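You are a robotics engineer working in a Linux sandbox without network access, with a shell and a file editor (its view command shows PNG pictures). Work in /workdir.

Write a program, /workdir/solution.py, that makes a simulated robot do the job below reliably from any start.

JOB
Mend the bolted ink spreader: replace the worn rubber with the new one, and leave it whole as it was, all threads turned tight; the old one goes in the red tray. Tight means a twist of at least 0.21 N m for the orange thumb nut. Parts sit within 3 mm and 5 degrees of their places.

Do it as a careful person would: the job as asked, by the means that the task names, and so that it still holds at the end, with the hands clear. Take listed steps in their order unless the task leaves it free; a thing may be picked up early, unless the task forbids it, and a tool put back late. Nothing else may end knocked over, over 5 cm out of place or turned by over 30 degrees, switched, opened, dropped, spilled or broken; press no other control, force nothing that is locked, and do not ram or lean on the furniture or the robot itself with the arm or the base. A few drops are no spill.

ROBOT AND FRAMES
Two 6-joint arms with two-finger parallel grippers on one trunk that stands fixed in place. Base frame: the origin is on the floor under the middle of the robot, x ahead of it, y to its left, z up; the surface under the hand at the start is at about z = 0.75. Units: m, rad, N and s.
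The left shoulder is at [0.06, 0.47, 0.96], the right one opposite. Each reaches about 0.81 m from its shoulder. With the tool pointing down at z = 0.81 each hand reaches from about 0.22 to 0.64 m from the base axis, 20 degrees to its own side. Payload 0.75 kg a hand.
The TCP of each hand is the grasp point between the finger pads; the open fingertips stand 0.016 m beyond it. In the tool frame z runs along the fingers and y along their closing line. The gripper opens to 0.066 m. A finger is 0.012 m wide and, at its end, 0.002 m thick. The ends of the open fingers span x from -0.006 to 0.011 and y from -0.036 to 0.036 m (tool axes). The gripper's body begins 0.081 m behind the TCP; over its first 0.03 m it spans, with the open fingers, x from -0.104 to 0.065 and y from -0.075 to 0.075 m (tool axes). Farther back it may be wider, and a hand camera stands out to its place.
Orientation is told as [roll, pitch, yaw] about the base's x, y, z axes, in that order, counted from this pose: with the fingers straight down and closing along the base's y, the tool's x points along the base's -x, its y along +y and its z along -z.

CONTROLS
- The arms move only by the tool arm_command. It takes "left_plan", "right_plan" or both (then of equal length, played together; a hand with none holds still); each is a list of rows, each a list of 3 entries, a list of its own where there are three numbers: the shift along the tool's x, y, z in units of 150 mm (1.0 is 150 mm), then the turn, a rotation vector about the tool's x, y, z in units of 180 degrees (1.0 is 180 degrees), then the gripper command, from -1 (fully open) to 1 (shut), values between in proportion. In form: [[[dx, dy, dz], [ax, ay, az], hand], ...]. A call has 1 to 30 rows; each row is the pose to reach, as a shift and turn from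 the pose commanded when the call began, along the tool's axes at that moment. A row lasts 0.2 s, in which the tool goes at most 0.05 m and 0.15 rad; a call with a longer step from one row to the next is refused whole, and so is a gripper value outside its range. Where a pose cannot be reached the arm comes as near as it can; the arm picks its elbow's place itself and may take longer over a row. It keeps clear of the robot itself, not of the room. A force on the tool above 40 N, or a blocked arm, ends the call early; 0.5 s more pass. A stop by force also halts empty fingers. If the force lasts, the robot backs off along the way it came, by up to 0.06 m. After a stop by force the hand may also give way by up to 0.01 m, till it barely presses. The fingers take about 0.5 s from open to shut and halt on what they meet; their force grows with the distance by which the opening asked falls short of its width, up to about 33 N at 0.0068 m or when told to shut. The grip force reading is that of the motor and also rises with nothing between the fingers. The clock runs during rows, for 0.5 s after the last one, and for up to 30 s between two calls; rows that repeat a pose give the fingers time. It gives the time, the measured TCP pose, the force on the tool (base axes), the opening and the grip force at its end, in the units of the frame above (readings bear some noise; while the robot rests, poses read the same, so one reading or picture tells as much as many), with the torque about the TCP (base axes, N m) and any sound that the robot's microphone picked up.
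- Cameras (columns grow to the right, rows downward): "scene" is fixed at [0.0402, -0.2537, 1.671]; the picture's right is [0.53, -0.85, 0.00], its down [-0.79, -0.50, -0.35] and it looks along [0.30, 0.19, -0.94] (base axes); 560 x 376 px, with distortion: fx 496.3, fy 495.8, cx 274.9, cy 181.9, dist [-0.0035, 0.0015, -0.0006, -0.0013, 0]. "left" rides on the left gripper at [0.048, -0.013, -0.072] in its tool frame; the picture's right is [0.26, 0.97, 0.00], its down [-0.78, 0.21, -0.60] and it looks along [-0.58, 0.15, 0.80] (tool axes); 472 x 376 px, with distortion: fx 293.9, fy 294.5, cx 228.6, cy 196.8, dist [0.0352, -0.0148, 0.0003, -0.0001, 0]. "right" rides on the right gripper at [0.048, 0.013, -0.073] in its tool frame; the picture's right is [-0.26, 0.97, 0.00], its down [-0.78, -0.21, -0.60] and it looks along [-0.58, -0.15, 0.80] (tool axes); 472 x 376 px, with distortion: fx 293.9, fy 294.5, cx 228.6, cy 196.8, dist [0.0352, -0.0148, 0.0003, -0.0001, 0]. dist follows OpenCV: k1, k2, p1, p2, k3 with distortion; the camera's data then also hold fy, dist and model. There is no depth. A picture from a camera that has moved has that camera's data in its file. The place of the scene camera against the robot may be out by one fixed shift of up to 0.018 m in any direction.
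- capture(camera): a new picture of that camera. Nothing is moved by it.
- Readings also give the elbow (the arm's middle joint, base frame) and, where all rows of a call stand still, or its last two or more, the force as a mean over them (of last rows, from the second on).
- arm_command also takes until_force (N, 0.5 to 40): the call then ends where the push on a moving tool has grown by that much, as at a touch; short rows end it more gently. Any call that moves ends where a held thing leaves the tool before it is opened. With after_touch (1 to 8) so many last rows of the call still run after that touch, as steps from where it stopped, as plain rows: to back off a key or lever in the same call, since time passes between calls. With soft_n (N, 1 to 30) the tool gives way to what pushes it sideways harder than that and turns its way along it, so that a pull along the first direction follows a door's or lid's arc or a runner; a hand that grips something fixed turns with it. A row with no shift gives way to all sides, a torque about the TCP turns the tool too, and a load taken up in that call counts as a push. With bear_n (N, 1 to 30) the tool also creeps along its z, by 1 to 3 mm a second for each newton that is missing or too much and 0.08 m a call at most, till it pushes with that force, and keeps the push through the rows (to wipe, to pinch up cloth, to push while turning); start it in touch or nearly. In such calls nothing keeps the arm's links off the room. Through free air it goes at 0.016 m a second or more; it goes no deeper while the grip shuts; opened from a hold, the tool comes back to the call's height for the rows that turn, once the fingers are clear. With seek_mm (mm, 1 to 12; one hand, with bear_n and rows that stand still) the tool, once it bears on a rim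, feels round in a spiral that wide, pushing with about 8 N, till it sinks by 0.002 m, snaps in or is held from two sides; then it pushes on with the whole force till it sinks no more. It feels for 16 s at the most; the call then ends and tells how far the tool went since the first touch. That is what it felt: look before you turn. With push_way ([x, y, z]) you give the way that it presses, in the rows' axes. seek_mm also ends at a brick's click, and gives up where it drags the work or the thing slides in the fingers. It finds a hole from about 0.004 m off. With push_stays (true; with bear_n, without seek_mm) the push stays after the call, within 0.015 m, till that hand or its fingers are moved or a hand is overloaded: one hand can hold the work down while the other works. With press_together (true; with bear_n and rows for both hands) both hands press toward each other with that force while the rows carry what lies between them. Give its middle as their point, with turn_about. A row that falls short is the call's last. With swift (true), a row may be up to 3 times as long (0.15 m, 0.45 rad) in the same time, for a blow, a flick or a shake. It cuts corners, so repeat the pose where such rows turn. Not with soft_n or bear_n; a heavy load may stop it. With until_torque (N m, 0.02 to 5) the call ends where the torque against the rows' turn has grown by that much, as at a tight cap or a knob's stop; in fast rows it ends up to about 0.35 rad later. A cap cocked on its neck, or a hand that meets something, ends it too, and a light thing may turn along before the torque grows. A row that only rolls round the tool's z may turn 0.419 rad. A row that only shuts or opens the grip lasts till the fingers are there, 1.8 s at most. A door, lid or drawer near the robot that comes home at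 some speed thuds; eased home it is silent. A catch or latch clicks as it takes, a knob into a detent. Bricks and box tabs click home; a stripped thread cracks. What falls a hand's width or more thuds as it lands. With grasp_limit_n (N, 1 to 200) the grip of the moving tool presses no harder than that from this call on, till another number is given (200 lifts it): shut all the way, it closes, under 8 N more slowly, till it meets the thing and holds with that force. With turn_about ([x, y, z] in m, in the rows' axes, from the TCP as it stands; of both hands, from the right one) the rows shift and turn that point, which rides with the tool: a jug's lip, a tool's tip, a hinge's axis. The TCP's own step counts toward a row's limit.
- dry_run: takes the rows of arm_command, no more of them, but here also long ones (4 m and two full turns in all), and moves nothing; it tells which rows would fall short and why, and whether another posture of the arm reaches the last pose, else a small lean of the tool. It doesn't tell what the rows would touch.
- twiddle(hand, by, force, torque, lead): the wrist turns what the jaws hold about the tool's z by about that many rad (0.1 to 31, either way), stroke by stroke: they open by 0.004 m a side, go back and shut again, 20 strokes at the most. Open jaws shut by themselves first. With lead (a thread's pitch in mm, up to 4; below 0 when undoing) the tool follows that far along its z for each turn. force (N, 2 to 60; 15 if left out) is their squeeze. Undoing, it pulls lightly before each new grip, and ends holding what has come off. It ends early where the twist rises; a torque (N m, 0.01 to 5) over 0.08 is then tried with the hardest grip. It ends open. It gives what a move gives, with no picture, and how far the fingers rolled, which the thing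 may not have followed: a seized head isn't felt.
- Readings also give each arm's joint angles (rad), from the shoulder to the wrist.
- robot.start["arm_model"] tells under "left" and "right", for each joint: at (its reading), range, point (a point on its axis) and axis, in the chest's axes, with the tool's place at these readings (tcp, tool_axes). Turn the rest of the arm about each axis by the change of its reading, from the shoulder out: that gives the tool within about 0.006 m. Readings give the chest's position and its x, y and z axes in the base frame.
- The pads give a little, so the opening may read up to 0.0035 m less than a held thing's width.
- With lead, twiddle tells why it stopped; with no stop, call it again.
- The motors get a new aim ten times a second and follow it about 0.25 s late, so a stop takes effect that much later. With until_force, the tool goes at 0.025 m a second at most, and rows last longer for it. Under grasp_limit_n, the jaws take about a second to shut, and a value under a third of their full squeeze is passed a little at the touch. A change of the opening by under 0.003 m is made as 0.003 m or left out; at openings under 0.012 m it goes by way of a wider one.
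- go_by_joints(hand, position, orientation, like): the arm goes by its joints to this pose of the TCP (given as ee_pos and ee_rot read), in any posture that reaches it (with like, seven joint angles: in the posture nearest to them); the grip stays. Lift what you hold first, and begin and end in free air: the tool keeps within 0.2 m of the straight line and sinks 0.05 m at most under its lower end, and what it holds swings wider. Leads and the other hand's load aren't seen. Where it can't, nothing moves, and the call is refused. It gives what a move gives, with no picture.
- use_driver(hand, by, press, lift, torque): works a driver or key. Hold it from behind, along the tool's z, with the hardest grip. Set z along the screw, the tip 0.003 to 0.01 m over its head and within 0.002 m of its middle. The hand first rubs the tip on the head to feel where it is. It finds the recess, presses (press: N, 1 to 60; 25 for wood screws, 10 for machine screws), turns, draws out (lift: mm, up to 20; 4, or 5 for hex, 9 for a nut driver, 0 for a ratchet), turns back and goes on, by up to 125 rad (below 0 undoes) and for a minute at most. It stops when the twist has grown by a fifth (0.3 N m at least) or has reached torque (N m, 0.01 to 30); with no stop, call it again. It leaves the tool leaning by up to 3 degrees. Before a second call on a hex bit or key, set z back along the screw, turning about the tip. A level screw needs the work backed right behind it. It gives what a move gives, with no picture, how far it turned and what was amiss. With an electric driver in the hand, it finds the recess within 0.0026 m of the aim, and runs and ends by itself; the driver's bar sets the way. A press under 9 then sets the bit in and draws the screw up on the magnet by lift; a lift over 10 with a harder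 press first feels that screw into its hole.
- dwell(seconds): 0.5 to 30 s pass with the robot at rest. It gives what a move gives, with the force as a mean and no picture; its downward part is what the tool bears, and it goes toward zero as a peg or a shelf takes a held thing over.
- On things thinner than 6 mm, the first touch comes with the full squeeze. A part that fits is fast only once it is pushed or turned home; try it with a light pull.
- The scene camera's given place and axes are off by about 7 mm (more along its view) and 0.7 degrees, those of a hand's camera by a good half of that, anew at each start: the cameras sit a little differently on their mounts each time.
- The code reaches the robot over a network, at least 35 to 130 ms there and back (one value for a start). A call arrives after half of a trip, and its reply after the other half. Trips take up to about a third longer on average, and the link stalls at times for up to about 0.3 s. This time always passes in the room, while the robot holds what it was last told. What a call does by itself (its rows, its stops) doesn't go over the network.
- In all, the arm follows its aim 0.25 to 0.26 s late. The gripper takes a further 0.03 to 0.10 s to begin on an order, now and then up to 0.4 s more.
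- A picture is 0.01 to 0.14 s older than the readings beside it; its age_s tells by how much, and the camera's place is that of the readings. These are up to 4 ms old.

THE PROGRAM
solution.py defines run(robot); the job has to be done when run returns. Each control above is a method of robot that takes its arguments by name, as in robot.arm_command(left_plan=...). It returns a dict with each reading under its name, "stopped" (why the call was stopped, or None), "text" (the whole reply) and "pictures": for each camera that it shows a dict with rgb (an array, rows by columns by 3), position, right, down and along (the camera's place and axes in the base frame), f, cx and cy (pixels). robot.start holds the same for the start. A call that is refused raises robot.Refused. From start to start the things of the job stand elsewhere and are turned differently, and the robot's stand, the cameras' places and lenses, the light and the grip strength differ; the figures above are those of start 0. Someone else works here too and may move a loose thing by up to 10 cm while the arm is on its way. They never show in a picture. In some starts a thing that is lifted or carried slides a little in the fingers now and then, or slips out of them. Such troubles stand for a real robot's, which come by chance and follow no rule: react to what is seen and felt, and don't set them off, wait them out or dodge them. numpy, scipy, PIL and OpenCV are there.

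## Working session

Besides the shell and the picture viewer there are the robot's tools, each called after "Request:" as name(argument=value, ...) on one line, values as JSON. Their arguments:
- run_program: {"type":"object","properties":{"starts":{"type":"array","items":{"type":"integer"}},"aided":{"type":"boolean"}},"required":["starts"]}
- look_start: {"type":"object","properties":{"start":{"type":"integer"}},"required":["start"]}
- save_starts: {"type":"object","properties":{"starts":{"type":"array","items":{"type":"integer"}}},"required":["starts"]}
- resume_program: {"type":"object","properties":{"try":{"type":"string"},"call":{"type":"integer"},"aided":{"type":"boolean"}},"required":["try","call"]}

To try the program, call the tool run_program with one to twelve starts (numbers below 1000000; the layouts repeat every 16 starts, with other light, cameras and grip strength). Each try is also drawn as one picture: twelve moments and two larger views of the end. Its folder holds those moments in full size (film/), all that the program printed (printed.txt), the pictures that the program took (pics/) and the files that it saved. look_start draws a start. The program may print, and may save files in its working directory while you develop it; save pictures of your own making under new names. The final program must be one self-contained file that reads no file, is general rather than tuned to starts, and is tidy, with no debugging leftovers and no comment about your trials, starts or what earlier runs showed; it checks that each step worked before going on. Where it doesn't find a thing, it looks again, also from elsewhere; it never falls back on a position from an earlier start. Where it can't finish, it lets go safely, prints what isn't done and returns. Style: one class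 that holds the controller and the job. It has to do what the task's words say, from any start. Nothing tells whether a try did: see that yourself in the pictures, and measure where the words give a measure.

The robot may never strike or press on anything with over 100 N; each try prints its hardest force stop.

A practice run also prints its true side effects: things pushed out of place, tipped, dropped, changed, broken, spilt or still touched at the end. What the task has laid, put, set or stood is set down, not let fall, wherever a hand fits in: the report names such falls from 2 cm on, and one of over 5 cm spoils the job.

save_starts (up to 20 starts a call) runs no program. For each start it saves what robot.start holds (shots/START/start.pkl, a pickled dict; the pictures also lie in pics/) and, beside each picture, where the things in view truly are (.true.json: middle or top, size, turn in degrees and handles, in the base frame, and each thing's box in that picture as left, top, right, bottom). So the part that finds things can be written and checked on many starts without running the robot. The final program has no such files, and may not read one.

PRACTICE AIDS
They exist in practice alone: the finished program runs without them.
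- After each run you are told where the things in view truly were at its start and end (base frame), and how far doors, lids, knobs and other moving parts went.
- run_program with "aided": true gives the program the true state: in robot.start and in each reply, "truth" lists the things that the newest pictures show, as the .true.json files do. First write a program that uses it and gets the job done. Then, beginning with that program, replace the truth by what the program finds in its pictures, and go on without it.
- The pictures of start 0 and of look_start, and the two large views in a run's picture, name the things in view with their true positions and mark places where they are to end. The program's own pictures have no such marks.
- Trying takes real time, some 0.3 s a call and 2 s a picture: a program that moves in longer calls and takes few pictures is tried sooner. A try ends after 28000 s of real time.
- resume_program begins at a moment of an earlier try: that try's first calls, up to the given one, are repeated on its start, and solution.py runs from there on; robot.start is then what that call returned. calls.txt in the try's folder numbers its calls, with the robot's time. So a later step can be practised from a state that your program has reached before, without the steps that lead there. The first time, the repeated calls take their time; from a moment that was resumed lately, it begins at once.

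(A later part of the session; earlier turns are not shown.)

```bash
cd /workdir/dev; grep -n "MARK s09" -A75 ../runs/035_start143/dev.txt | cut -c1-210
```

```text
178:[222 444s] MARK s09
179-[222 444s] PLAN thumb nut -> spreader ('right', array([ 0.,  0., 19.]), array([ 0.,  0., -1.]), array([0., 1., 0.]))
180-[224 454s] move [-99. 456. 238.] l [-2.55  0.39 -2.09 -5.01 -0.92  2.96] q6 0.27 F [-0.5  0.4 -1.1] M [-0.01 -0.11 -0.01] w 39.6 0.0
181-[225 458s] move [-13. -25. 131.] r [ -1.    -1.8   -7.61 -18.53   3.3    7.11] q6 -0.16 F [-2.9 -3.9  0.2] M [ 0.1  -0.02 -0.01] w 61.7 0.1
182-[226 458s]   sight spreader 0.83 0.74 0.97 [ 0.8  -1.04  0.28] [-0.19 -1.23 -1.08] err [ 0.07 -1.51  1.24] tilt 0
183-[227 460s] move [-106.  -81.   84.] r [ 1.33 -1.54 -4.41 -3.35  3.95 -7.37] q6 0.18 F [-0.5 -1.4 -1.4] M [ 0.09 -0.09  0.01] w 61.7 0.0
184-[228 460s]   sight thumb nut 0.87 0.87 1.00 [-100.05  -75.2     0.71] [ -1.12   0.09 135.43] err [-1.16  0.85  0.71] tilt 0
185-[230 463s] move [-100.  -75.   34.] r [ 0.88  3.41  2.8   7.29 -0.71  1.13] q6 0.20 F [-0.8 -1.7 -0.7] M [ 0.13 -0.08  0.02] w 43.6 0.0
186-[231 465s] settle x1 r [-0.51 -0.48  0.28 -3.91  0.3   0.86] q6 0.20 F [ 0.7  0.5 -1.4] M [ 0.01  0.03 -0.02] w 43.6 0.0
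187-[232 466s] move [-100.  -75.   20.] r [-0.66 -0.62 -1.14  0.75 -1.94  2.44] q6 0.20 F [-0.2 -1.1 -1.5] M [-0.02  0.01 -0.02] w 43.6 0.0
188-[233 468s] settle x1 r [-0.16  0.59  0.34  2.19 -0.36  0.64] q6 0.20 F [ 0.6  0.7 -0.2] M [ 0.01 -0.04 -0.01] w 43.6 0.1
189-[234 468s]   sight thumb nut NONE
190-[234 468s] TROUBLE the thumb nut is not between the fingers
191-[237 473s] move [-101.  -74.   86.] r [-0.05  0.52 -0.93  4.06 -0.85 -6.52] q6 0.20 F [0.4 1.4 0.2] M [-0.01  0.    0.01] w 55.8 0.1
192-[238 476s] move [-100. -145.  205.] r [ 0.24  0.46  1.86  0.1  -0.66  3.15] q6 -0.70 F [1.1 1.8 0.6] M [-0.11  0.05  0.02] w 55.8 0.0
193-[239 476s]   sight thumb nut 0.84 0.84 1.00 [-95.57 -11.69   0.64] [-0.   -1.83 36.75] err [-1.81 -0.77  0.63] tilt 0
194-[239 476s] PLAN thumb nut -> spreader ('left', array([ 0.,  0., 19.]), array([ 0.,  0., -1.]), array([-0.71,  0.71,  0.  ]))
195-[240 480s] move [  3. -31. 131.] r [-0.57  0.03  1.3  -4.11  1.96 -1.64] q6 -0.70 F [ 1.2 -0.5  0.3] M [-0.04  0.06 -0.01] w 55.8 0.1
196-[241 480s]   sight spreader 0.82 0.76 1.00 [ 0.71  0.17 -1.28] [ 0.9  -0.65 -0.92] err [ 0.32 -0.85 -0.63] tilt 0
197-[242 484s] move [-112. -420.  237.] r [-4.26 -3.65 -6.76 20.39  2.17 -1.12] q6 -0.42 F [-0.8  0.2 -0.6] M [-0.04 -0.09  0.  ] w 55.8 0.0
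198-[243 489s] move [-106.  -10.   84.] l [ 0.44  6.4  -6.72 25.15 -1.32 -3.87] q6 -1.11 F [-1.4  5.4 -0.3] M [-0.11 -0.05 -0.01] w 39.6 0.1
199-[244 489s]   sight thumb nut 0.88 0.88 1.00 [-94.21 -11.68   0.14] [-0.32 -0.92 39.  ] err [-0.35 -0.68  0.14] tilt 0
200-[246 493s] move [-95. -12.  33.] l [ 2.07 -1.91 -2.32 -2.05  3.06  4.06] q6 -1.12 F [ 1.3 -1.8  0.2] M [0.06 0.04 0.02] w 43.6 0.0
201-[249 497s] settle x3 l [ 0.02  1.11 -0.48  8.12  4.55 -1.81] q6 -1.12 F [ 0.3  0.1 -0.6] M [-0.02  0.01 -0.03] w 43.6 0.1
202-[250 499s] move [-95. -12.  19.] l [ 0.91 -0.65  0.83 -4.04 -1.62 -0.62] q6 -1.12 F [-0.3  0.2  0.2] M [ 0.02 -0.02  0.02] w 43.6 0.1
203-[251 500s] settle x1 l [ 0.49 -0.52  0.13 -4.84 -0.83  0.51] q6 -1.12 F [ 0.8 -2.1 -0.6] M [ 0.01 -0.01 -0.01] w 43.6 0.0
204-[252 500s]   sight thumb nut 0.91 0.91 1.00 [-94.09 -12.02  -0.13] [-0.2  -0.61 39.06] err [-0.18 -1.02 -0.13] tilt 0
205-[253 502s] shut l [-94.26 -11.91  19.68] q6 -1.12 F [ 0.1 -1.2  0.2] M [0.07 0.   0.03] w 27.1 12.6
206-[254 505s] move [-94. -12.  90.] l [-1.24  0.74 -1.66  0.83 -0.11  0.76] q6 -1.12 F [-1.3  1.5 -1.2] M [0.09 0.04 0.03] w 27.1 12.5
207-[255 505s]   held thumb nut 0.93 0.75 [ 0.06  0.09 19.53] up [ -0.35  -0.4  -57.3 ] err [-0.31 -0.16 -0.18] tilt 0
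208-[256 508s] move [  0.  20. 148.] l [ 1.73 -1.39  1.92 -2.11  5.46  5.23] q6 -1.03 F [ 2.5 -3.7  1.5] M [ 0.16  0.05 -0.01] w 27.1 12.4
209-[257 508s]   held thumb nut 0.83 0.67 [ 0.11  0.21 19.58] up [ -0.59  -0.77 -57.29] err [-0.15  0.13  0.88] tilt 1
210-[257 508s]   sight spreader 0.84 0.71 1.00 [ 0.12 -0.19  0.27] [ 0.09 -0.23 -1.02] err [-0.02 -0.79  0.7 ] tilt 0
211-[258 510s] move [-0. -0. 84.] l [-2.09 -0.21 -4.72  7.06 -0.1  -4.84] q6 -1.04 F [ 4.9 -6.8 -0.3] M [0.12 0.04 0.01] w 27.1 12.4
212-[259 511s] move [-0. -0. 78.] l [ 1.43 -0.12  0.87 -1.65 -5.36 -1.3 ] q6 -1.04 F [ 5.2 -8.2  0. ] M [ 0.12  0.04 -0.04] w 27.1 12.5
213-[261 514s] settle x2 l [-0.36 -0.33  1.14 -4.19  1.48  2.35] q6 -1.04 F [-2.3  3.7 -0.3] M [-0.12 -0.09 -0.04] w 27.1 12.4
214-[268 524s]    trace (1.3 -1.0 10.6) (1.4 0.4 12.4) (1.1 -0.0 9.2) (1.2 -0.3 10.2) (-0.1 -0.6 9.8) (-0.8 0.8 2.3) (-0.4 0.2 2.0)
215-[268 524s] creep [-0. -0. 68.] None l [-0.38  0.18  1.97 -1.41 -1.42  1.3 ] q6 -1.04 F [-2.7  4.3 -0.8] M [-0.02 -0.13  0.  ] w 27.1 12.7
216-[270 527s] move [-1. -0. 86.] l [-0.14  0.49 -4.14  6.79  5.42 -3.01] q6 -1.04 F [-2.3  3.5 -1.1] M [-0.02 -0.06 -0.04] w 44.2 0.1
217-[271 527s]   sight thumb nut 0.87 0.87 1.00 [-0.31  0.44 51.08] [ 0.42 -0.61 43.61] err [-0.37  0.36  1.08] tilt 0
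218-[273 530s] move [-0.  0. 88.] l [-0.11 -1.95  7.92 -9.65 -8.1  -0.62] q6 -1.04 F [ 0.6 -1.8  1. ] M [0.06 0.08 0.01] w 44.2 0.0
219-[274 530s]   sight thumb nut 0.89 0.89 1.00 [ 0.03  0.15 50.36] [ 0.16 -0.98 43.55] err [-0.08  0.08  0.36] tilt 0
220-[276 533s] roll -1.71 None l [-0.98 -0.7  93.43] q6 -2.74 F [-4.2  6.3 -0.3] M [-0.11 -0.06 -0.01] w 40.3 0.1
221-[277 535s] move [ 0.  0. 69.] l [-0.91 -1.03 -3.21 -1.51 -0.7   1.98] q6 -2.75 F [-0.4  0.9  0.3] M [-0.05 -0.06  0.  ] w 40.3 0.0
222-[281 540s] settle x4 l [-0.35  1.    0.97  4.1   1.14 -0.87] q6 -2.74 F [-0.3  1.1 -0.9] M [-0.01  0.03  0.01] w 40.3 0.2
223-[282 543s] shut l [ 0.78  1.51 69.56] q6 -2.74 F [ 3.1 -5.2  0.8] M [0.16 0.08 0.  ] w 26.4 12.8
224-[283 544s] move [ 1.  2. 68.] l [ 0.63 -0.71  3.75 -0.67 -2.23 -0.36] q6 -2.74 F [ 1.5 -1.5  1.3] M [0.14 0.03 0.01] w 26.4 12.9
225-[284 548s] arm_command {'until_torque': 0.1} STOP: None | left joints allow a turn about the tool's z of: [0.175, -5.76]
226-[284 548s] roll 5.50 None l [ 0.12  0.74 69.59] q6 2.75 F [ 2.8 -4.8 -0.2] M [ 0.1  -0.03  0.03] w 25.7 14.2
227-[286 553s] roll -5.51 None l [ 1.93  2.29 67.94] q6 -2.74 F [ 1.9 -3.1 -0.5] M [-0.04 -0.05  0.  ] w 39.6 0.1
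228-[287 554s] settle x1 l [ 0.42 -0.09 -0.17 -1.65 -0.61  1.86] q6 -2.75 F [ 1.7 -2.7  0.1] M [-0.05 -0.1  -0.02] w 39.6 0.0
229-[288 556s] shut l [-0.31  1.46 65.7 ] q6 -2.75 F [ 0.4 -0.8  0.1] M [-0.1  -0.08  0.01] w 25.7 12.7
230-[289 560s] arm_command {'until_torque': 0.1} STOP: None | left joints allow a turn about the tool's z of: [0.175, -5.76]
231-[289 560s] roll 5.50 None l [ 1.37 -0.03 72.26] q6 2.74 F [ 1.4 -3.   1.6] M [0.01 0.2  0.05] w 25.4 16.4
232-[291 565s] roll -5.50 None l [ 1.2   0.02 69.34] q6 -2.74 F [ 3.2 -4.1  0.1] M [ 0.   -0.04  0.03] w 40.3 0.1
233-[295 571s] settle x4 l [-1.11  2.29 -3.33  8.44  5.16  4.83] q6 -2.75 F [ 4.5 -7.  -0.7] M [0.09 0.04 0.02] w 40.3 0.0
234-[296 572s] shut l [-0.58  3.28 60.68] q6 -2.75 F [ 3.4 -4.4  0. ] M [-0.04 -0.03 -0.01] w 25.7 12.8
235-[297 576s] arm_command {'until_torque': 0.1} STOP: stopped in row 10 (left hand): the torque grew by the amount asked; the commanded pose is now the measured one | left joints allow a turn about the tool's 
236-[297 576s] roll 5.50 stopped in row 10 (left hand): the torque grew by the amount asked; the commanded pose is now the measured one l [-3.39 -1.55 71.12] q6 0.80 F [ 0.  -0.6 -2.1] M [-0.04  0.02 -0.03] w 2
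237-[299 579s] move [-3. -1. 86.] l [-0.78  1.02 -6.44  5.25  3.78  0.33] q6 0.80 F [ 2.1 -2.7 -1.6] M [-0.07 -0.09 -0.01] w 44.2 0.0
238-[300 581s] move [-3. -1. 86.] l [-0.04 -0.62  7.98 -8.41 -3.59  0.06] q6 0.80 F [-3.6  5.9 -0.6] M [-0.03 -0.09 -0.02] w 44.2 0.1
239-[301 582s] move [ 0.  0. 88.] l [ 1.9  -0.04 -1.2   3.39 -0.19 -0.32] q6 0.81 F [-3.5  5.9 -0.2] M [-0.07 -0.02  0.  ] w 44.2 0.1
240-[302 582s]   sight thumb nut 0.86 0.86 1.00 [-2.87  2.05 55.93] [ 1.55 -0.59 55.88] err [ 0.15  0.83 -0.07] tilt 2
241-[302 582s] TROUBLE the thumb nut is not seen on the stud
242-[304 585s] PLAN thumb nut -> spreader ('left', array([ 0.,  0., 19.]), array([ 0.,  0., -1.]), array([ 1., -0.,  0.]))
243-[305 587s] move [  3.  10. 120.] l [ 0.52  1.43 -3.82 -0.85 -0.8  -0.82] q6 1.12 F [ 2.9 -4.9  0.1] M [ 0.    0.05 -0.01] w 56.4 0.0
244-[306 587s]   sight thumb nut 0.87 0.87 1.00 [-2.88  1.94 55.87] [ 1.   -0.85 56.44] err [ 0.08  0.77 -0.13] tilt 2
245-[308 590s] move [-3.  1. 89.] l [-0.89 -1.35  5.5   3.75 -2.11 -1.84] q6 1.08 F [-6.8  7.9 -1. ] M [-0.06 -0.06 -0.02] w 43.6 0.1
246-[309 592s] settle x1 l [ 0.08  1.09 -1.76  7.1   4.4  -0.51] q6 1.09 F [-4.7  7.2  0.3] M [-0.12 -0.06 -0.02] w 43.6 0.1
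247-[310 594s] move [-3.  2. 75.] l [ 1.83 -0.63 -0.99 -4.06 -5.58  0.66] q6 1.09 F [ 3.5 -5.   0.5] M [ 0.08  0.07 -0.02] w 43.6 0.1
248-[315 600s] settle x5 l [ 0.79 -1.22  0.55 -4.26 -3.42  0.01] q6 1.09 F [ 2.3 -1.9  0.1] M [0.11 0.01 0.  ] w 43.6 0.1
249-[316 600s]   sight thumb nut 0.87 0.87 1.00 [-2.65  1.92 55.72] [ 1.24 -1.08 56.65] err [ 0.3   0.71 -0.29] tilt 2
250-[317 603s] shut l [-1.84  0.33 77.79] q6 1.09 F [-2.7  4.1 -0.1] M [-0.01 -0.12  0.01] w 27.1 15.7
251-[318 605s] move [-2.  0. 93.] l [-0.83  0.95 -9.18  6.45  5.48  0.81] q6 1.09 F [ 5.5 -6.5 -3.7] M [0.13 0.11 0.  ] w 27.1 16.1
252-[319 606s] move [-2.  0. 93.] l [-0.68  0.52  0.82  5.93  4.71  1.18] q6 1.09 F [-3.4  4.9 -4.3] M [-0.11 -0.04 -0.02] w 27.1 16.1
253-[320 606s]   held thumb nut 0.89 0.73 [ 0.53 -0.13 21.7 ] up [ -0.24   1.12 -57.29] err [-0.19  0.54 -0.32] tilt 2
```

```bash
cd /workdir/dev; python3 t48.py 035_start143 256 302 | cut -c1-200
```

```text
256 l  7 cmd dz  52.5 roll -0.1 z 147.4 m-c [  1.6   0.2 -10.5] dq [  0.3  41.6 -45.2  -7.8  28.1   2.6] tau [  1. -10. -12.  -0.  -7.  -0.] w27 
258 l  8 cmd dz -65.7 roll  0.0 z 76.9 m-c [ -1.    1.6 -15.7] dq [  3.5  43.6 -33.7 -10.8  20.5   2.8] tau [ -1.  -8. -18.  -1. -15.   0.] w27 
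259 l  4 cmd dz  -1.4 roll -0.0 z 76.6 m-c [  0.3   1.6 -14.8] dq [  3.   41.5 -32.5 -14.9  16.8   2. ] tau [  3. -12. -22.   0. -18.  -0.] w27 
260 l  4 cmd dz  -0.6 roll -0.0 z 72.5 m-c [ -1.1   4.4 -18.1] dq [  1.8  37.7 -14.  -13.1  12.5  -1.5] tau [ 0. 12. 11. -0.  5. -0.] w27 
261 l  4 cmd dz   2.3 roll -0.0 z 76.8 m-c [ -1.3   3.4 -16.3] dq [  2.   37.1 -19.  -10.4  15.7   0.9] tau [-1.  6. 10. -0.  7. -0.] w27 
262 l  4 cmd dz  -4.0 roll  0.0 z 76.3 m-c [  0.2   2.4 -12.9] dq [ -0.   33.9 -24.2  -7.7  15.8  -0.2] tau [ 1.  1. -1.  0. -1.  0.] w27 
263 l  4 cmd dz   0.0 roll  0.0 z 78.2 m-c [  1.1   3.3 -10.9] dq [ -1.6  30.4 -23.8  -9.1  18.8  -0.4] tau [ 1. 14. 22.  1. 16.  0.] w27 
264 l  4 cmd dz  -2.0 roll  0.0 z 74.9 m-c [  1.5   3.2 -12.2] dq [ -2.6  32.5 -23.7  -7.5  15.3  -2.1] tau [ 1. 14. 17.  1. 11.  0.] w27 
265 l  4 cmd dz   0.0 roll  0.0 z 75.7 m-c [  2.3   2.8 -11.4] dq [ -2.5  31.4 -24.1 -10.1  12.6  -1.5] tau [ 3. -2. -3.  2. -2.  0.] w27 
266 l  4 cmd dz   0.0 roll  0.0 z 75.3 m-c [  1.8   2.5 -11.7] dq [ -1.2  30.8 -21.5 -11.   10.4   0.4] tau [ -0.  -7. -10.   0.  -8.   0.] w27 
267 l  4 cmd dz  -5.2 roll  0.0 z 67.7 m-c [  1.    3.6 -14.1] dq [ -0.6  29.8 -11.6 -12.7   5.5   1.9] tau [  1. -29. -30.  -1. -17.   0.] w27 
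268 l  4 cmd dz  -2.7 roll  0.0 z 67.7 m-c [  0.8   3.5 -11.4] dq [ -0.6  23.8  -8.9 -11.8   6.4   2.8] tau [-2. 11. 14. -1.  9. -0.] w27 
269 l  3 cmd dz  -0.0 roll  0.0 z 67.7 m-c [  0.5   3.2 -11.4] dq [ -0.5  25.7 -12.7 -10.    9.3   2.6] tau [ 1. 12. 10. -0.  4. -0.] w44 
270 l  5 cmd dz  16.6 roll -0.0 z 80.2 m-c [  0.5   3.4 -15.6] dq [ -0.9  38.8 -24.5  -8.8  16.5  -1.2] tau [-0. 11. 13. -0.  8. -0.] w44 
272 l  3 cmd dz  -0.0 roll  0.0 z 81.5 m-c [  0.5   2.9 -14.3] dq [ -0.8  38.1 -27.6  -7.7  18.5  -1.4] tau [ 1. 14. 15.  0.  9.  0.] w44 
273 l  4 cmd dz   4.5 roll -0.0 z 94.1 m-c [ 0.5  0.6 -6.3] dq [  2.   30.1 -38.5  -9.9  26.    0. ] tau [ 3. -7. -6.  1. -3.  0.] w44 
275 l  3 cmd dz  -0.0 roll  0.0 z 92.9 m-c [ 1.1 -0.2 -7.5] dq [  2.   27.2 -28.5 -10.3  11.7   0.4] tau [  2. -13. -15.   1. -10.  -0.] w40 
276 l  5 cmd dz  -0.0 roll -1.7 z 91.1 m-c [-0.2  1.5 -9.3] dq [  2.1  27.3 -23.   -9.7  16.3  -5.8] tau [-1. 10. 16.  0. 14. -0.] w40 
277 l  7 cmd dz -24.1 roll  0.0 z 63.8 m-c [ -1.2   1.2 -12.4] dq [  3.5  28.2 -14.3  -8.7   5.1  -1.6] tau [-1. -1.  1. -1.  1.  0.] w40 
278 l  4 cmd dz   2.5 roll  0.0 z 65.5 m-c [ -1.5   2.1 -13.2] dq [  3.8  29.7 -14.7 -11.    9.1   0. ] tau [ 1.  0. -3.  1. -4.  0.] w40 
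279 l  4 cmd dz   1.3 roll  0.0 z 70.2 m-c [-0.4  0.3 -9.9] dq [  4.2  31.8 -29.8 -11.7  15.2   1.7] tau [1. 1. 6. 0. 7. 0.] w40 
280 l  4 cmd dz  -2.4 roll  0.0 z 62.7 m-c [ -1.5   1.  -14.9] dq [  4.6  40.5 -30.4 -10.2  15.    1.8] tau [ 1. -2. -8. -0. -7.  0.] w40 
281 l  4 cmd dz   3.5 roll  0.0 z 68.1 m-c [ -1.6   1.8 -13.1] dq [  4.5  31.3 -18.2 -11.9  11.9   1.3] tau [-2.  7.  5. -0.  2.  0.] w40 
282 l  3 cmd dz  -0.0 roll  0.0 z 67.5 m-c [ -0.7   2.3 -13.7] dq [  1.7  29.7 -13.   -8.8   6.2  -1.6] tau [  3. -12. -15.   0. -10.  -0.] w26 
283 l  4 cmd dz  -1.5 roll  0.0 z 69.7 m-c [ -0.1   1.6 -10. ] dq [  2.   29.6 -25.3  -9.8  15.9  -1.5] tau [-2. -9. -8. -1. -3.  0.] w26 
284 l 14 cmd dz  -0.0 roll  5.5 z 67.3 m-c [ -1.1   1.5 -12.4] dq [  2.7  31.  -19.9  -7.4  11.1   4.9] tau [  2.  -6. -12.  -0. -10.   0.] w26 
285 l  3 cmd dz  -0.0 roll  0.0 z 71.0 m-c [-0.1  1.3 -8.7] dq [  2.4  34.8 -39.8 -10.   28.2   2.2] tau [ 1. 16. 21.  1. 15.  0.] w40 
286 l 14 cmd dz  -0.0 roll -5.5 z 65.7 m-c [  0.8   2.8 -14. ] dq [  0.2  35.9 -24.2 -11.7  12.4  -5.6] tau [ 1. -3. -8.  0. -8.  0.] w40 
287 l  4 cmd dz   0.5 roll -0.0 z 66.0 m-c [  0.4   2.5 -14.2] dq [  0.6  32.  -15.9 -10.7   5.2  -2.9] tau [ 1. -6. -9. -0. -7. -0.] w40 
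288 l  3 cmd dz  -0.0 roll  0.0 z 63.4 m-c [ -0.1   4.  -16.8] dq [-0.7 32.9 -9.  -8.9  3.5 -4.5] tau [ 1. -3. -4.  0. -3.  0.] w26 
289 l 14 cmd dz  -0.0 roll  5.5 z 70.1 m-c [  1.5   2.4 -10.1] dq [ -2.3  34.3 -34.3  -6.   21.7   5.3] tau [  3. -13. -11.   3.  -5.   1.] w25 
290 l  3 cmd dz  -0.0 roll  0.0 z 71.2 m-c [ 1.6  2.6 -9. ] dq [ -1.7  34.  -37.4  -8.7  26.1   2.1] tau [4. 5. 9. 2. 8. 0.] w40 
291 l 14 cmd dz  -0.0 roll -5.5 z 67.0 m-c [  1.3   2.4 -13.2] dq [ -1.4  35.  -25.3  -8.1  11.1  -6.4] tau [ -2.  -8. -13.  -1. -11.   0.] w40 
292 l  4 cmd dz  -1.3 roll  0.0 z 65.6 m-c [ -0.2   3.7 -13.2] dq [ -0.5  34.2 -23.6  -8.3  19.5  -6.8] tau [-2. 14. 15.  0. 10. -0.] w40 
293 l  4 cmd dz  -0.1 roll -0.0 z 62.1 m-c [ -0.5   3.5 -16.7] dq [ -0.1  34.2 -12.1  -7.7   5.2  -5. ] tau [  7.  -2.  -9.   2. -10.   0.] w40 
294 l  4 cmd dz   2.6 roll  0.0 z 67.4 m-c [  0.3   2.7 -14. ] dq [ -0.4  33.4 -19.7  -7.4   9.8  -7.4] tau [-1.  4. -1. -1. -5. -0.] w40 
295 l  4 cmd dz  -1.5 roll -0.0 z 61.9 m-c [ -0.9   5.1 -17.9] dq [-0.9 33.6 -6.8 -8.1  6.8 -1.7] tau [  2.  -7. -17.   0. -16.   0.] w40 
296 l  3 cmd dz  -0.0 roll  0.0 z 58.5 m-c [ -0.5   5.9 -21.3] dq [ -1.6  34.1   3.9 -10.1  -5.2  -1.4] tau [ -1.  -9. -14.  -1. -12.  -0.] w26 
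297 l 14 cmd dz  -0.0 roll  5.5 z 68.7 m-c [0. 0. 0.] dq [-0.  0.  0.  0. -0. -0.] tau [ 2. 12.  5.  1. -1. -0.] w25 STOP
298 l  3 cmd dz  -0.0 roll  0.0 z 68.6 m-c [ 0.3  0.8 -0.1] dq [ 0.1 -2.4  5.2 -3.8 -1.9  5.6] tau [-1.  9. 14.  0. 11. -0.] w44 
299 l  5 cmd dz  15.1 roll -0.0 z 77.3 m-c [-0.5  1.6 -6.6] dq [ 0.4  5.4 11.3 -3.8 -8.7  6.4] tau [-1.  4. -4. -1. -8. -0.] w44 
300 l  4 cmd dz   6.4 roll -0.0 z 91.9 m-c [-0.5  1.   1.5] dq [  0.4 -11.6  17.7  -2.   -7.2   5.9] tau [-2. 11. 16. -1. 13. -0.] w44 
301 l  4 cmd dz  -6.0 roll  0.0 z 84.8 m-c [1.6 0.8 0.3] dq [ -1.6   5.3 -11.3  -3.9   7.9   3.6] tau [-3.  9. 15. -1. 13.  0.] w44 
```

```bash
cd /workdir/dev; cat e26.py; ls ../runs/035_start135 ../runs/038_start135; sed -n 305,320p ../runs/034_start135/calls.txt | cut -c1-160; grep -n "MARK s09" -A45 ../runs/035_start135/dev.txt | cut -c1-200; tail -c 300 /workdir/solution.py | head -c 50; grep -c "STATE = None" /workdir/solution.py
```

```text
def experiment(x):
    arm = x.arms['left']; x.park(x.arms['right'])
    def st():
        p = x.read_pose(arm); q = x.reading(arm, 'joint angles')[arm.used]
        return np.r_[(p[2, 3] - .75) * 1e3, q[1] * 1e3, q[2] * 1e3, q[4] * 1e3, x.reading(arm, 'contact_force')[1]]
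    def series(tag, f, n):
        S = []
        for i in range(n): f(i); S.append(st())
        S = np.array(S); x.say(tag, '\n  z', S[:, 0].round(1), '\n  q2', S[:, 1].round(), '\n  q3', S[:, 2].round(), '\n  q5', S[:, 3].round(), '\n  Fy', S[:, 4].round())
    for px, py in ((0.397, -0.01), (0.37, 0.0)):
        T = arm.base @ hand_pose(px, py, .75 + .105, -0.5)
        x.move(arm, T); x.settle(arm, T, tries=3)
        series('dwell', lambda i: x.call('dwell', seconds=0.5), 10)
        series('rows1', lambda i: x.command(arm, [np.zeros(6)]), 12)
        series('rows3', lambda i: x.command(arm, [np.zeros(6)] * 3), 10)
        series('dwell', lambda i: x.call('dwell', seconds=0.5), 10)
        series('rows12', lambda i: x.command(arm, [np.zeros(6)] * 12), 6)
        SpreaderRepair.roll(x, arm, -2.7 - x.wrist(arm))
        series('roll', lambda i: SpreaderRepair.roll(x, arm, 5.4 * (-1) ** i), 8)
        series('grip', lambda i: x.open_to(arm, 0.04 + .02 * (i % 2)), 8)
        SpreaderRepair.roll(x, arm, - x.wrist(arm))
../runs/035_start135:
calls.txt
dev.txt
film
film.png
fits.pkl
log.pkl
pics
printed.txt
solution.py
state_s01_0.txt
state_s02_15.txt
state_s03_70.txt
state_s04_73.txt
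state_s05_101.txt
state_s06_104.txt
state_s07_138.txt
state_s08_177.txt
state_s09_215.txt
state_s10_318.txt
state_s11_320.txt
state_s12_322.txt

../runs/038_start135:
calls.txt
dev.txt
film
film.png
fits.pkl
log.pkl
pics
printed.txt
solution.py
305 597.6 s arm_command
306 597.7 s capture
307 600.3 s arm_command
308 601.8 s arm_command
309 603.2 s arm_command
310 604.6 s arm_command
311 606.0 s arm_command
312 607.4 s arm_command
313 608.9 s arm_command
314 610.8 s arm_command
315 612.2 s arm_command
316 613.6 s arm_command
317 615.0 s arm_command
318 615.0 s capture
319 619.3 s arm_command
320 619.4 s capture
172:[215 416s] MARK s09
173-[215 416s] PLAN thumb nut -> spreader ('left', array([ 0.,  0., 19.]), array([ 0.,  0., -1.]), array([-0., -1.,  0.]))
174-[217 428s] move [  3.  -1. 133.] l [-0.65  0.39 -2.73  8.55  8.02  3.8 ] q6 2.54 F [-3.6  4.9 -2. ] M [-0.08 -0.04  0.  ] w 39.6 0.1
175-[218 428s]   sight spreader 0.90 0.84 1.00 [ 2.13 -0.68  0.12] [-0.86 -1.42 -0.26] err [ 1.3  -0.31  1.18] tilt 0
176-[220 439s] move [-99.  64.  84.] l [ 1.29 -0.19  1.55 -8.04 -4.34 -1.47] q6 -2.50 F [ 0.7 -0.2 -1.5] M [-0.01 -0.08 -0.02] w 39.6 0.1
177-[221 439s]   sight thumb nut 0.94 0.94 1.00 [-98.97  73.94   0.52] [-0.04  0.67  0.15] err [ 0.12 -2.05  0.51] tilt 0
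178-[223 443s] move [-99.  74.  34.] l [ 0.25  0.91  0.76  3.86 -2.03  0.57] q6 -2.48 F [-0.7 -0.9 -0.8] M [ 0.   -0.01 -0.01] w 43.6 0.0
179-[223 443s] settle x0 l [ 0.25  0.91  0.76  3.86 -2.03  0.57] q6 -2.48 F [-0.7 -0.9 -0.8] M [ 0.   -0.01 -0.01] w 43.6 0.0
180-[224 445s] move [-99.  74.  20.] l [-0.8  -0.33 -1.11 -0.11  0.67 -0.94] q6 -2.47 F [ 0.4  0.  -1.1] M [ 0.   -0.09 -0.02] w 43.6 0.1
181-[225 446s] settle x1 l [-0.24 -0.64 -0.43 -2.   -0.89 -3.15] q6 -2.47 F [ 0.1 -0.6 -1.7] M [-0.05  0.    0.05] w 43.6 0.0
182-[226 446s]   sight thumb nut 0.93 0.93 1.00 [-98.88  73.22   0.13] [-0.09  0.42  0.2 ] err [ 0.17 -2.76  0.13] tilt 0
183-[227 448s] shut l [-99.37  73.96  19.07] q6 -2.47 F [ 1.6 -1.7 -0.5] M [0.08 0.03 0.  ] w 27.2 12.6
184-[228 452s] move [-99.  74.  89.] l [ 0.88 -1.14 -0.36 -0.8  -0.01 -1.63] q6 -2.47 F [ 1.7 -2.7 -1.2] M [0.05 0.04 0.05] w 27.2 12.4
185-[229 452s]   held thumb nut 0.95 0.78 [-0.05 -0.12 19.34] up [ -0.04   0.84 -57.29] err [ 0.34 -2.13  0.35] tilt 0
186-[230 454s] move [-44.  20. 147.] l [0.04 1.46 2.02 2.42 0.27 5.15] q6 -2.47 F [ 0.5  0.2 -0.5] M [0.09 0.05 0.  ] w 27.2 12.1
187-[231 454s]   held thumb nut 0.95 0.78 [-0.02 -0.13 19.32] up [ -0.07   0.87 -57.29] err [ 0.08 -0.56  0.04] tilt 0
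188-[231 454s]   sight spreader 0.86 0.37 0.92 [ 1.11  0.01 -1.38] [-0.14 -0.38 -0.67] err [ 0.88 -0.27 -0.88] tilt 0
189-[232 456s] move [ 1.  0. 83.] l [-0.12  0.54 -3.84  3.44  6.68  2.26] q6 -2.43 F [-2.6  2.9 -1.2] M [-0.07 -0.08  0.03] w 27.2 12.1
190-[233 458s] move [ 1.  0. 77.] l [-0.38 -0.83 -1.33  0.59 -2.69 -5.71] q6 -2.42 F [ 0.3 -1.6 -1. ] M [ 0.01  0.   -0.01] w 27.2 11.7
191-[235 461s] settle x2 l [ 0.33 -0.33 -0.55 -0.28 -2.19 -0.75] q6 -2.43 F [ 5.5 -5.  -0.2] M [0.09 0.   0.01] w 27.2 12.6
192-[238 466s]    trace (0.1 0.4 10.0) (0.6 0.2 8.0) (-0.3 -1.5 2.8)
193-[238 466s] creep [ 1.  0. 66.] None l [-0.33 -1.51  2.78 -6.22 -4.29 -0.67] q6 -2.43 F [-3.3  2.4 -1.8] M [-0.15 -0.15 -0.02] w 26.4 14.6
194-[240 469s] move [-0. -1. 86.] l [ 0.58  0.71 -7.1   3.58  2.36 -1.42] q6 -2.42 F [ 2.1 -1.9  1. ] M [ 0.    0.01 -0.01] w 44.2 0.0
195-[241 470s] move [-0. -1. 86.] l [-0.22  1.16 -4.19  4.08  3.74 -2.03] q6 -2.42 F [ 6.4 -6.5  0.2] M [0.06 0.12 0.  ] w 44.2 0.0
196-[242 470s]   sight thumb nut 0.92 0.92 1.00 [ 0.22 -0.49 50.42] [-0.17  0.2  -4.61] err [ 0.25 -0.47  0.42] tilt 0
197-[244 473s] move [ 0. -0. 87.] l [ 0.41  1.46 -2.1   2.32  4.33  2.04] q6 -2.43 F [ 6.8 -6.9 -1.2] M [0.11 0.01 0.  ] w 44.2 0.1
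198-[245 473s]   sight thumb nut 0.92 0.92 1.00 [ 0.47 -0.47 50.83] [-0.08  0.18 -4.58] err [ 0.5  -0.46  0.83] tilt 0
199-[247 475s] roll -0.32 None l [ 0.17  1.44 85.93] q6 -2.75 F [ 0.5 -0.1 -1.8] M [ 0.02 -0.06  0.01] w 40.2 0.1
200-[248 477s] move [ 0. -0. 70.] l [ 0.6  -2.06  7.68 -6.48 -6.08  1.26] q6 -2.75 F [-4.1  4.1 -0.6] M [-0.02 -0.09  0.  ] w 40.2 0.1
201-[252 482s] settle x4 l [-1.15  1.45 -2.35  6.28  4.47 -0.21] q6 -2.75 F [ 0.7 -0.5 -0.5] M [-0.01  0.02  0.03] w 40.2 0.1
202-[253 485s] shut l [-0.67  0.97 67.61] q6 -2.75 F [ 0.3 -0.7  0.5] M [-0.01 -0.02  0.01] w 25.8 12.3
203-[254 486s] move [-1.  1. 66.] l [ 0.06 -0.13  1.49  0.55  0.52 -0.03] q6 -2.75 F [ 2.2 -1.9  0.6] M [ 0.07  0.06 -0.05] w 25.8 12.3
204-[255 489s] arm_command {'until_torque': 0.1} STOP: None | left joints allow a turn about the tool's z of: [0.175, -5.76]
205-[255 489s] roll 5.50 None l [-0.93  0.11 66.82] q6 2.74 F [ 2.4 -3.2  0.5] M [0.15 0.03 0.05] w 25.2 15.0
206-[257 494s] roll -5.50 None l [-1.28  0.68 67.12] q6 -2.74 F [-0.5  1.4  0.8] M [ 0.01  0.06 -0.02] w 40.2 0.2
207-[260 498s] settle x3 l [-0.03 -0.07 -0.48  1.69 -0.95  2.98] q6 -2.74 F [ 4.3 -4.5  0.3] M [0.09 0.03 0.02] w 40.2 0.0
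208-[261 500s] shut l [-0.04 -0.79 68.23] q6 -2.74 F [ 2.9 -3.4  2.2] M [0.12 0.07 0.04] w 25.2 12.7
209-[262 504s] arm_command {'until_torque': 0.1} STOP: None | left joints allow a turn about the tool's z of: [0.175, -5.76]
210-[262 504s] roll 5.50 None l [ 0.76  0.02 69.16] q6 2.75 F [ 0.  -0.9 -0.2] M [-0.03  0.   -0.01] w 25.2 13.2
211-[264 509s] roll -5.51 None l [ 1.51 -0.79 70.65] q6 -2.74 F [ 2.2 -2.6  0.2] M [0.03 0.05 0.  ] w 40.2 0.1
212-[266 512s] settle x2 l [ 0.03  0.95 -0.06  5.3   4.36  2.31] q6 -2.75 F [-2.4  2.9 -0.1] M [-0.06 -0.03  0.  ] w 40.2 0.0
213-[267 514s] shut l [ 0.03 -0.51 68.21] q6 -2.75 F [-1.9  3.1 -0.1] M [-0.1  -0.08  0.01] w 25.2 12.5
214-[268 517s] arm_command {'until_torque': 0.1} STOP: None | left joints allow a turn about the tool's z of: [0.175, -5.76]
215-[268 517s] roll 5.50 None l [ 0.83 -0.13 67.71] q6 2.75 F [ 3.5 -4.1 -0.6] M [0.   0.11 0.07] w 25.2 12.7
216-[270 522s] roll -5.50 None l [ 0.38 -0.5  68.3 ] q6 -2.75 F [ 2.8 -3.2 -0.6] M [ 0.03  0.02 -0.02] w 40.2 0.0
217-[270 522s] settle x0 l [-0.09 -0.03  1.1   0.44  1.07  0.  ] q6 -2.75 F [ 2.8 -3.2 -0.6] M [ 0.03  0.02 -0.02] w 40.2 0.0
.width(arm) * 1e3), x.reading(arm, 'contact_force'1
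```

```bash
cd /workdir/dev; cat ../runs/038_start135/dev.txt | cut -c1-200 | head -90
```

```text
[1 626s] arm_command {'bear_n': 5, 'seek_mm': 3} STOP: None | left joints allow a turn about the tool's z of: [5.411, -0.524] / the left tool went since the first touch: [0.0022, -0.0012, -0.0015]
[3 634s] arm_command {'bear_n': 5, 'seek_mm': 3} STOP: stopped in row 3 (left hand): it sank and bears again, or is held from two sides; the commanded pose is now the measured one | left joints allow 
[5 634s] arm_command {'bear_n': 3} STOP: None | left joints allow a turn about the tool's z of: [5.76, -0.175]
[7 638s] arm_command {'bear_n': 3, 'until_torque': 0.1} STOP: None | left joints allow a turn about the tool's z of: [0.175, -5.76]
[11 642s] arm_command {} STOP: stopped in row 8 (left hand): the force on the tool passed its limit at 40 N (the readings are from after the stop); the commanded pose is now the measured one | left jo
[13 645s] shut l [116.1   41.75  62.04] q6 0.42 F [-5.2  4.9 -0.4] M [-0.11 -0.04  0.05] w 1.0 0.1
[15 647s] arm_command {'bear_n': 3, 'until_torque': 0.1} STOP: None | left hand out of reach, approached as far as the arm can: row 7 (row 7: joint 6 at its end (1 is at the shoulder); short by 0.0 m 
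[19 655s] arm_command {} STOP: stopped in row 6 (left hand): the arm was blocked (hand on something outside); the commanded pose is now the measured one | left joints allow a turn about the tool's z o
[21 658s] shut l [112.87  33.99  51.98] q6 1.93 F [-1.8  1.2  0.9] M [ 0.06  0.02 -0.01] w 0.6 0.0
```

```bash
cd /workdir/dev; cat ../runs/036_start143/dev.txt | cut -c1-200 | head -90; cat ../runs/037_start135/dev.txt | cut -c1-200 | head -30
```

```text
[1 4s] move [ -60. -440.  240.] r [-0.17  0.9  -0.88 11.99 -3.7  -0.22] q6 -0.39 F [-0.4  0.8 -0.6] M [ 0.06 -0.08 -0.03] w 66.0 0.2
[2 7s] move [ 37. -10. 105.] l [-0.29  1.29 -2.11  6.8   2.    1.02] q6 -0.46 F [ 2.3 -3.5  0.2] M [ 0.11  0.06 -0.03] w 66.0 0.0
[5 12s] settle x3 l [ 0.09  1.04 -7.59 13.39  5.36 -2.56] q6 -0.46 F [ 6.  -8.7 -0.2] M [ 0.12  0.04 -0.01] w 66.0 0.1
[6 13s] dwell {'seconds': 0.5} STOP: None | 
[7 14s] dwell {'seconds': 0.5} STOP: None | 
[8 15s] dwell {'seconds': 0.5} STOP: None | 
[9 16s] dwell {'seconds': 0.5} STOP: None | 
[10 17s] dwell {'seconds': 0.5} STOP: None | 
[11 18s] dwell {'seconds': 0.5} STOP: None | 
[12 19s] dwell {'seconds': 0.5} STOP: None | 
[13 20s] dwell {'seconds': 0.5} STOP: None | 
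[14 21s] dwell {'seconds': 0.5} STOP: None | 
[15 22s] dwell {'seconds': 0.5} STOP: None | 
[15 22s] dwell 
  z [97.1 97.2 97.3 97.4 97.5 97.6 97.7 97.9 98.2 98.3] 
  q2 [1038. 1038. 1038. 1038. 1037. 1037. 1037. 1037. 1035. 1035.] 
  q3 [578. 578. 579. 579. 579. 579. 581. 581. 581. 581.] 
  q5 [1539. 1538. 1538. 1538. 1538. 1538. 1538. 1538. 1538. 1538.] 
  Fy [-8. -8. -7. -7. -7. -6. -6. -5. -4. -4.]
[27 31s] rows1 
  z [98.4 98.5 98.6 98.7 98.8 98.9 98.9 99.  99.1 99.2 99.3 99.4] 
  q2 [1035. 1035. 1035. 1035. 1035. 1033. 1033. 1033. 1033. 1033. 1033. 1033.] 
  q3 [581. 581. 583. 583. 583. 583. 583. 583. 583. 583. 583. 583.] 
  q5 [1538. 1538. 1538. 1538. 1538. 1538. 1536. 1536. 1536. 1536. 1536. 1536.] 
  Fy [-5. -4. -4. -4. -3. -4. -3. -3. -3. -3. -4. -3.]
[37 43s] rows3 
  z [ 99.5  99.7  99.8  99.9 100.  100.2 100.3 100.4 100.5 100.6] 
  q2 [1031. 1031. 1031. 1031. 1031. 1031. 1031. 1030. 1030. 1030.] 
  q3 [583. 583. 583. 583. 583. 583. 585. 585. 585. 585.] 
  q5 [1536. 1536. 1536. 1536. 1536. 1536. 1536. 1536. 1536. 1536.] 
  Fy [-3. -2. -2. -2. -2. -3. -1. -1. -3. -2.]
[38 44s] dwell {'seconds': 0.5} STOP: None | 
[39 45s] dwell {'seconds': 0.5} STOP: None | 
[40 46s] dwell {'seconds': 0.5} STOP: None | 
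[41 47s] dwell {'seconds': 0.5} STOP: None | 
[42 48s] dwell {'seconds': 0.5} STOP: None | 
[43 49s] dwell {'seconds': 0.5} STOP: None | 
[44 50s] dwell {'seconds': 0.5} STOP: None | 
[45 51s] dwell {'seconds': 0.5} STOP: None | 
[46 52s] dwell {'seconds': 0.5} STOP: None | 
[47 53s] dwell {'seconds': 0.5} STOP: None | 
[47 53s] dwell 
  z [100.7 100.8 100.9 101.  101.1 101.2 101.3 101.4 101.4 101.5] 
  q2 [1030. 1030. 1030. 1030. 1030. 1030. 1030. 1028. 1028. 1028.] 
  q3 [585. 585. 585. 585. 585. 585. 585. 585. 585. 585.] 
  q5 [1536. 1536. 1536. 1536. 1536. 1536. 1536. 1536. 1536. 1536.] 
  Fy [-1. -2. -2. -2. -2. -2. -1. -2. -1. -1.]
[53 71s] rows12 
  z [101.7 101.8 102.  102.1 102.3 102.7] 
  q2 [1028. 1028. 1028. 1028. 1026. 1026.] 
  q3 [585. 585. 585. 585. 585. 585.] 
  q5 [1536. 1536. 1536. 1536. 1536. 1536.] 
  Fy [-1. -1. -0. -1. -0. -0.]
[62 100s] roll 
  z [104.2 101.7 101.  102.1 102.1 102.  104.8 105.2] 
  q2 [1035. 1035. 1035. 1033. 1033. 1033. 1031. 1033.] 
  q3 [562. 571. 574. 572. 571. 572. 565. 564.] 
  q5 [1555. 1550. 1546. 1546. 1546. 1546. 1552. 1553.] 
  Fy [ 5. -0.  0.  3. -4. -3.  5.  3.]
[70 111s] grip 
  z [105.5 105.7 106.   99.6 100.  100.4 100.8 101. ] 
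  q2 [1033. 1033. 1033. 1033. 1033. 1033. 1031. 1031.] 
  q3 [564. 562. 562. 579. 581. 579. 579. 579.] 
  q5 [1555. 1557. 1559. 1539. 1541. 1541. 1543. 1543.] 
  Fy [ 6.  3.  6. -8.  3.  1.  3.  0.]
[72 115s] move [ 10.   0. 105.] l [-0.61  1.36 -5.05  3.63  5.5  -6.56] q6 -0.48 F [ 4.  -7.1  0.2] M [0.12 0.05 0.02] w 60.1 0.0
[75 119s] settle x3 l [-0.85  0.25 -3.12  2.32  2.42 -2.28] q6 -0.49 F [ 2.7 -4.6  0.1] M [ 0.   -0.08  0.06] w 60.1 0.2
[76 120s] dwell {'seconds': 0.5} STOP: None | 
[77 121s] dwell {'seconds': 0.5} STOP: None | 
[78 122s] dwell {'seconds': 0.5} STOP: None | 
[79 123s] dwell {'seconds': 0.5} STOP: None | 
[80 124s] dwell {'seconds': 0.5} STOP: None | 
[81 126s] dwell {'seconds': 0.5} STOP: None | 
[82 126s] dwell {'seconds': 0.5} STOP: None | 
[83 128s] dwell {'seconds': 0.5} STOP: None | 
[84 129s] dwell {'seconds': 0.5} STOP: None | 
[85 130s] dwell {'seconds': 0.5} STOP: None | 
[85 130s] dwell 
  z [102.1 102.3 102.5 102.4 102.6 102.8 102.9 103.  103.2 103.3] 
  q2 [873. 873. 873. 873. 873. 873. 873. 873. 873. 873.] 
  q3 [883. 883. 883. 881. 881. 881. 881. 881. 881. 880.] 
  q5 [1389. 1389. 1389. 1389. 1389. 1389. 1391. 1391. 1391. 1391.] 
  Fy [-4.  1.  2.  1.  2.  1.  0.  0. -0.  0.]
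[97 139s] rows1 
  z [103.4 103.6 103.7 103.7 103.8 103.9 103.9 103.9 104.  104.  104.  104.1] 
  q2 [873. 873. 871. 871. 871. 871. 871. 871. 871. 871. 871. 871.] 
  q3 [880. 880. 880. 880. 880. 880. 880. 880. 880. 880. 880. 880.] 
  q5 [1391. 1391. 1391. 1391. 1391. 1391. 1391. 1391. 1391. 1391. 1391. 1391.] 
  Fy [-0.  0.  1. -0.  0. -2. -2. -2. -2. -2. -2. -2.]
[107 150s] rows3 
```

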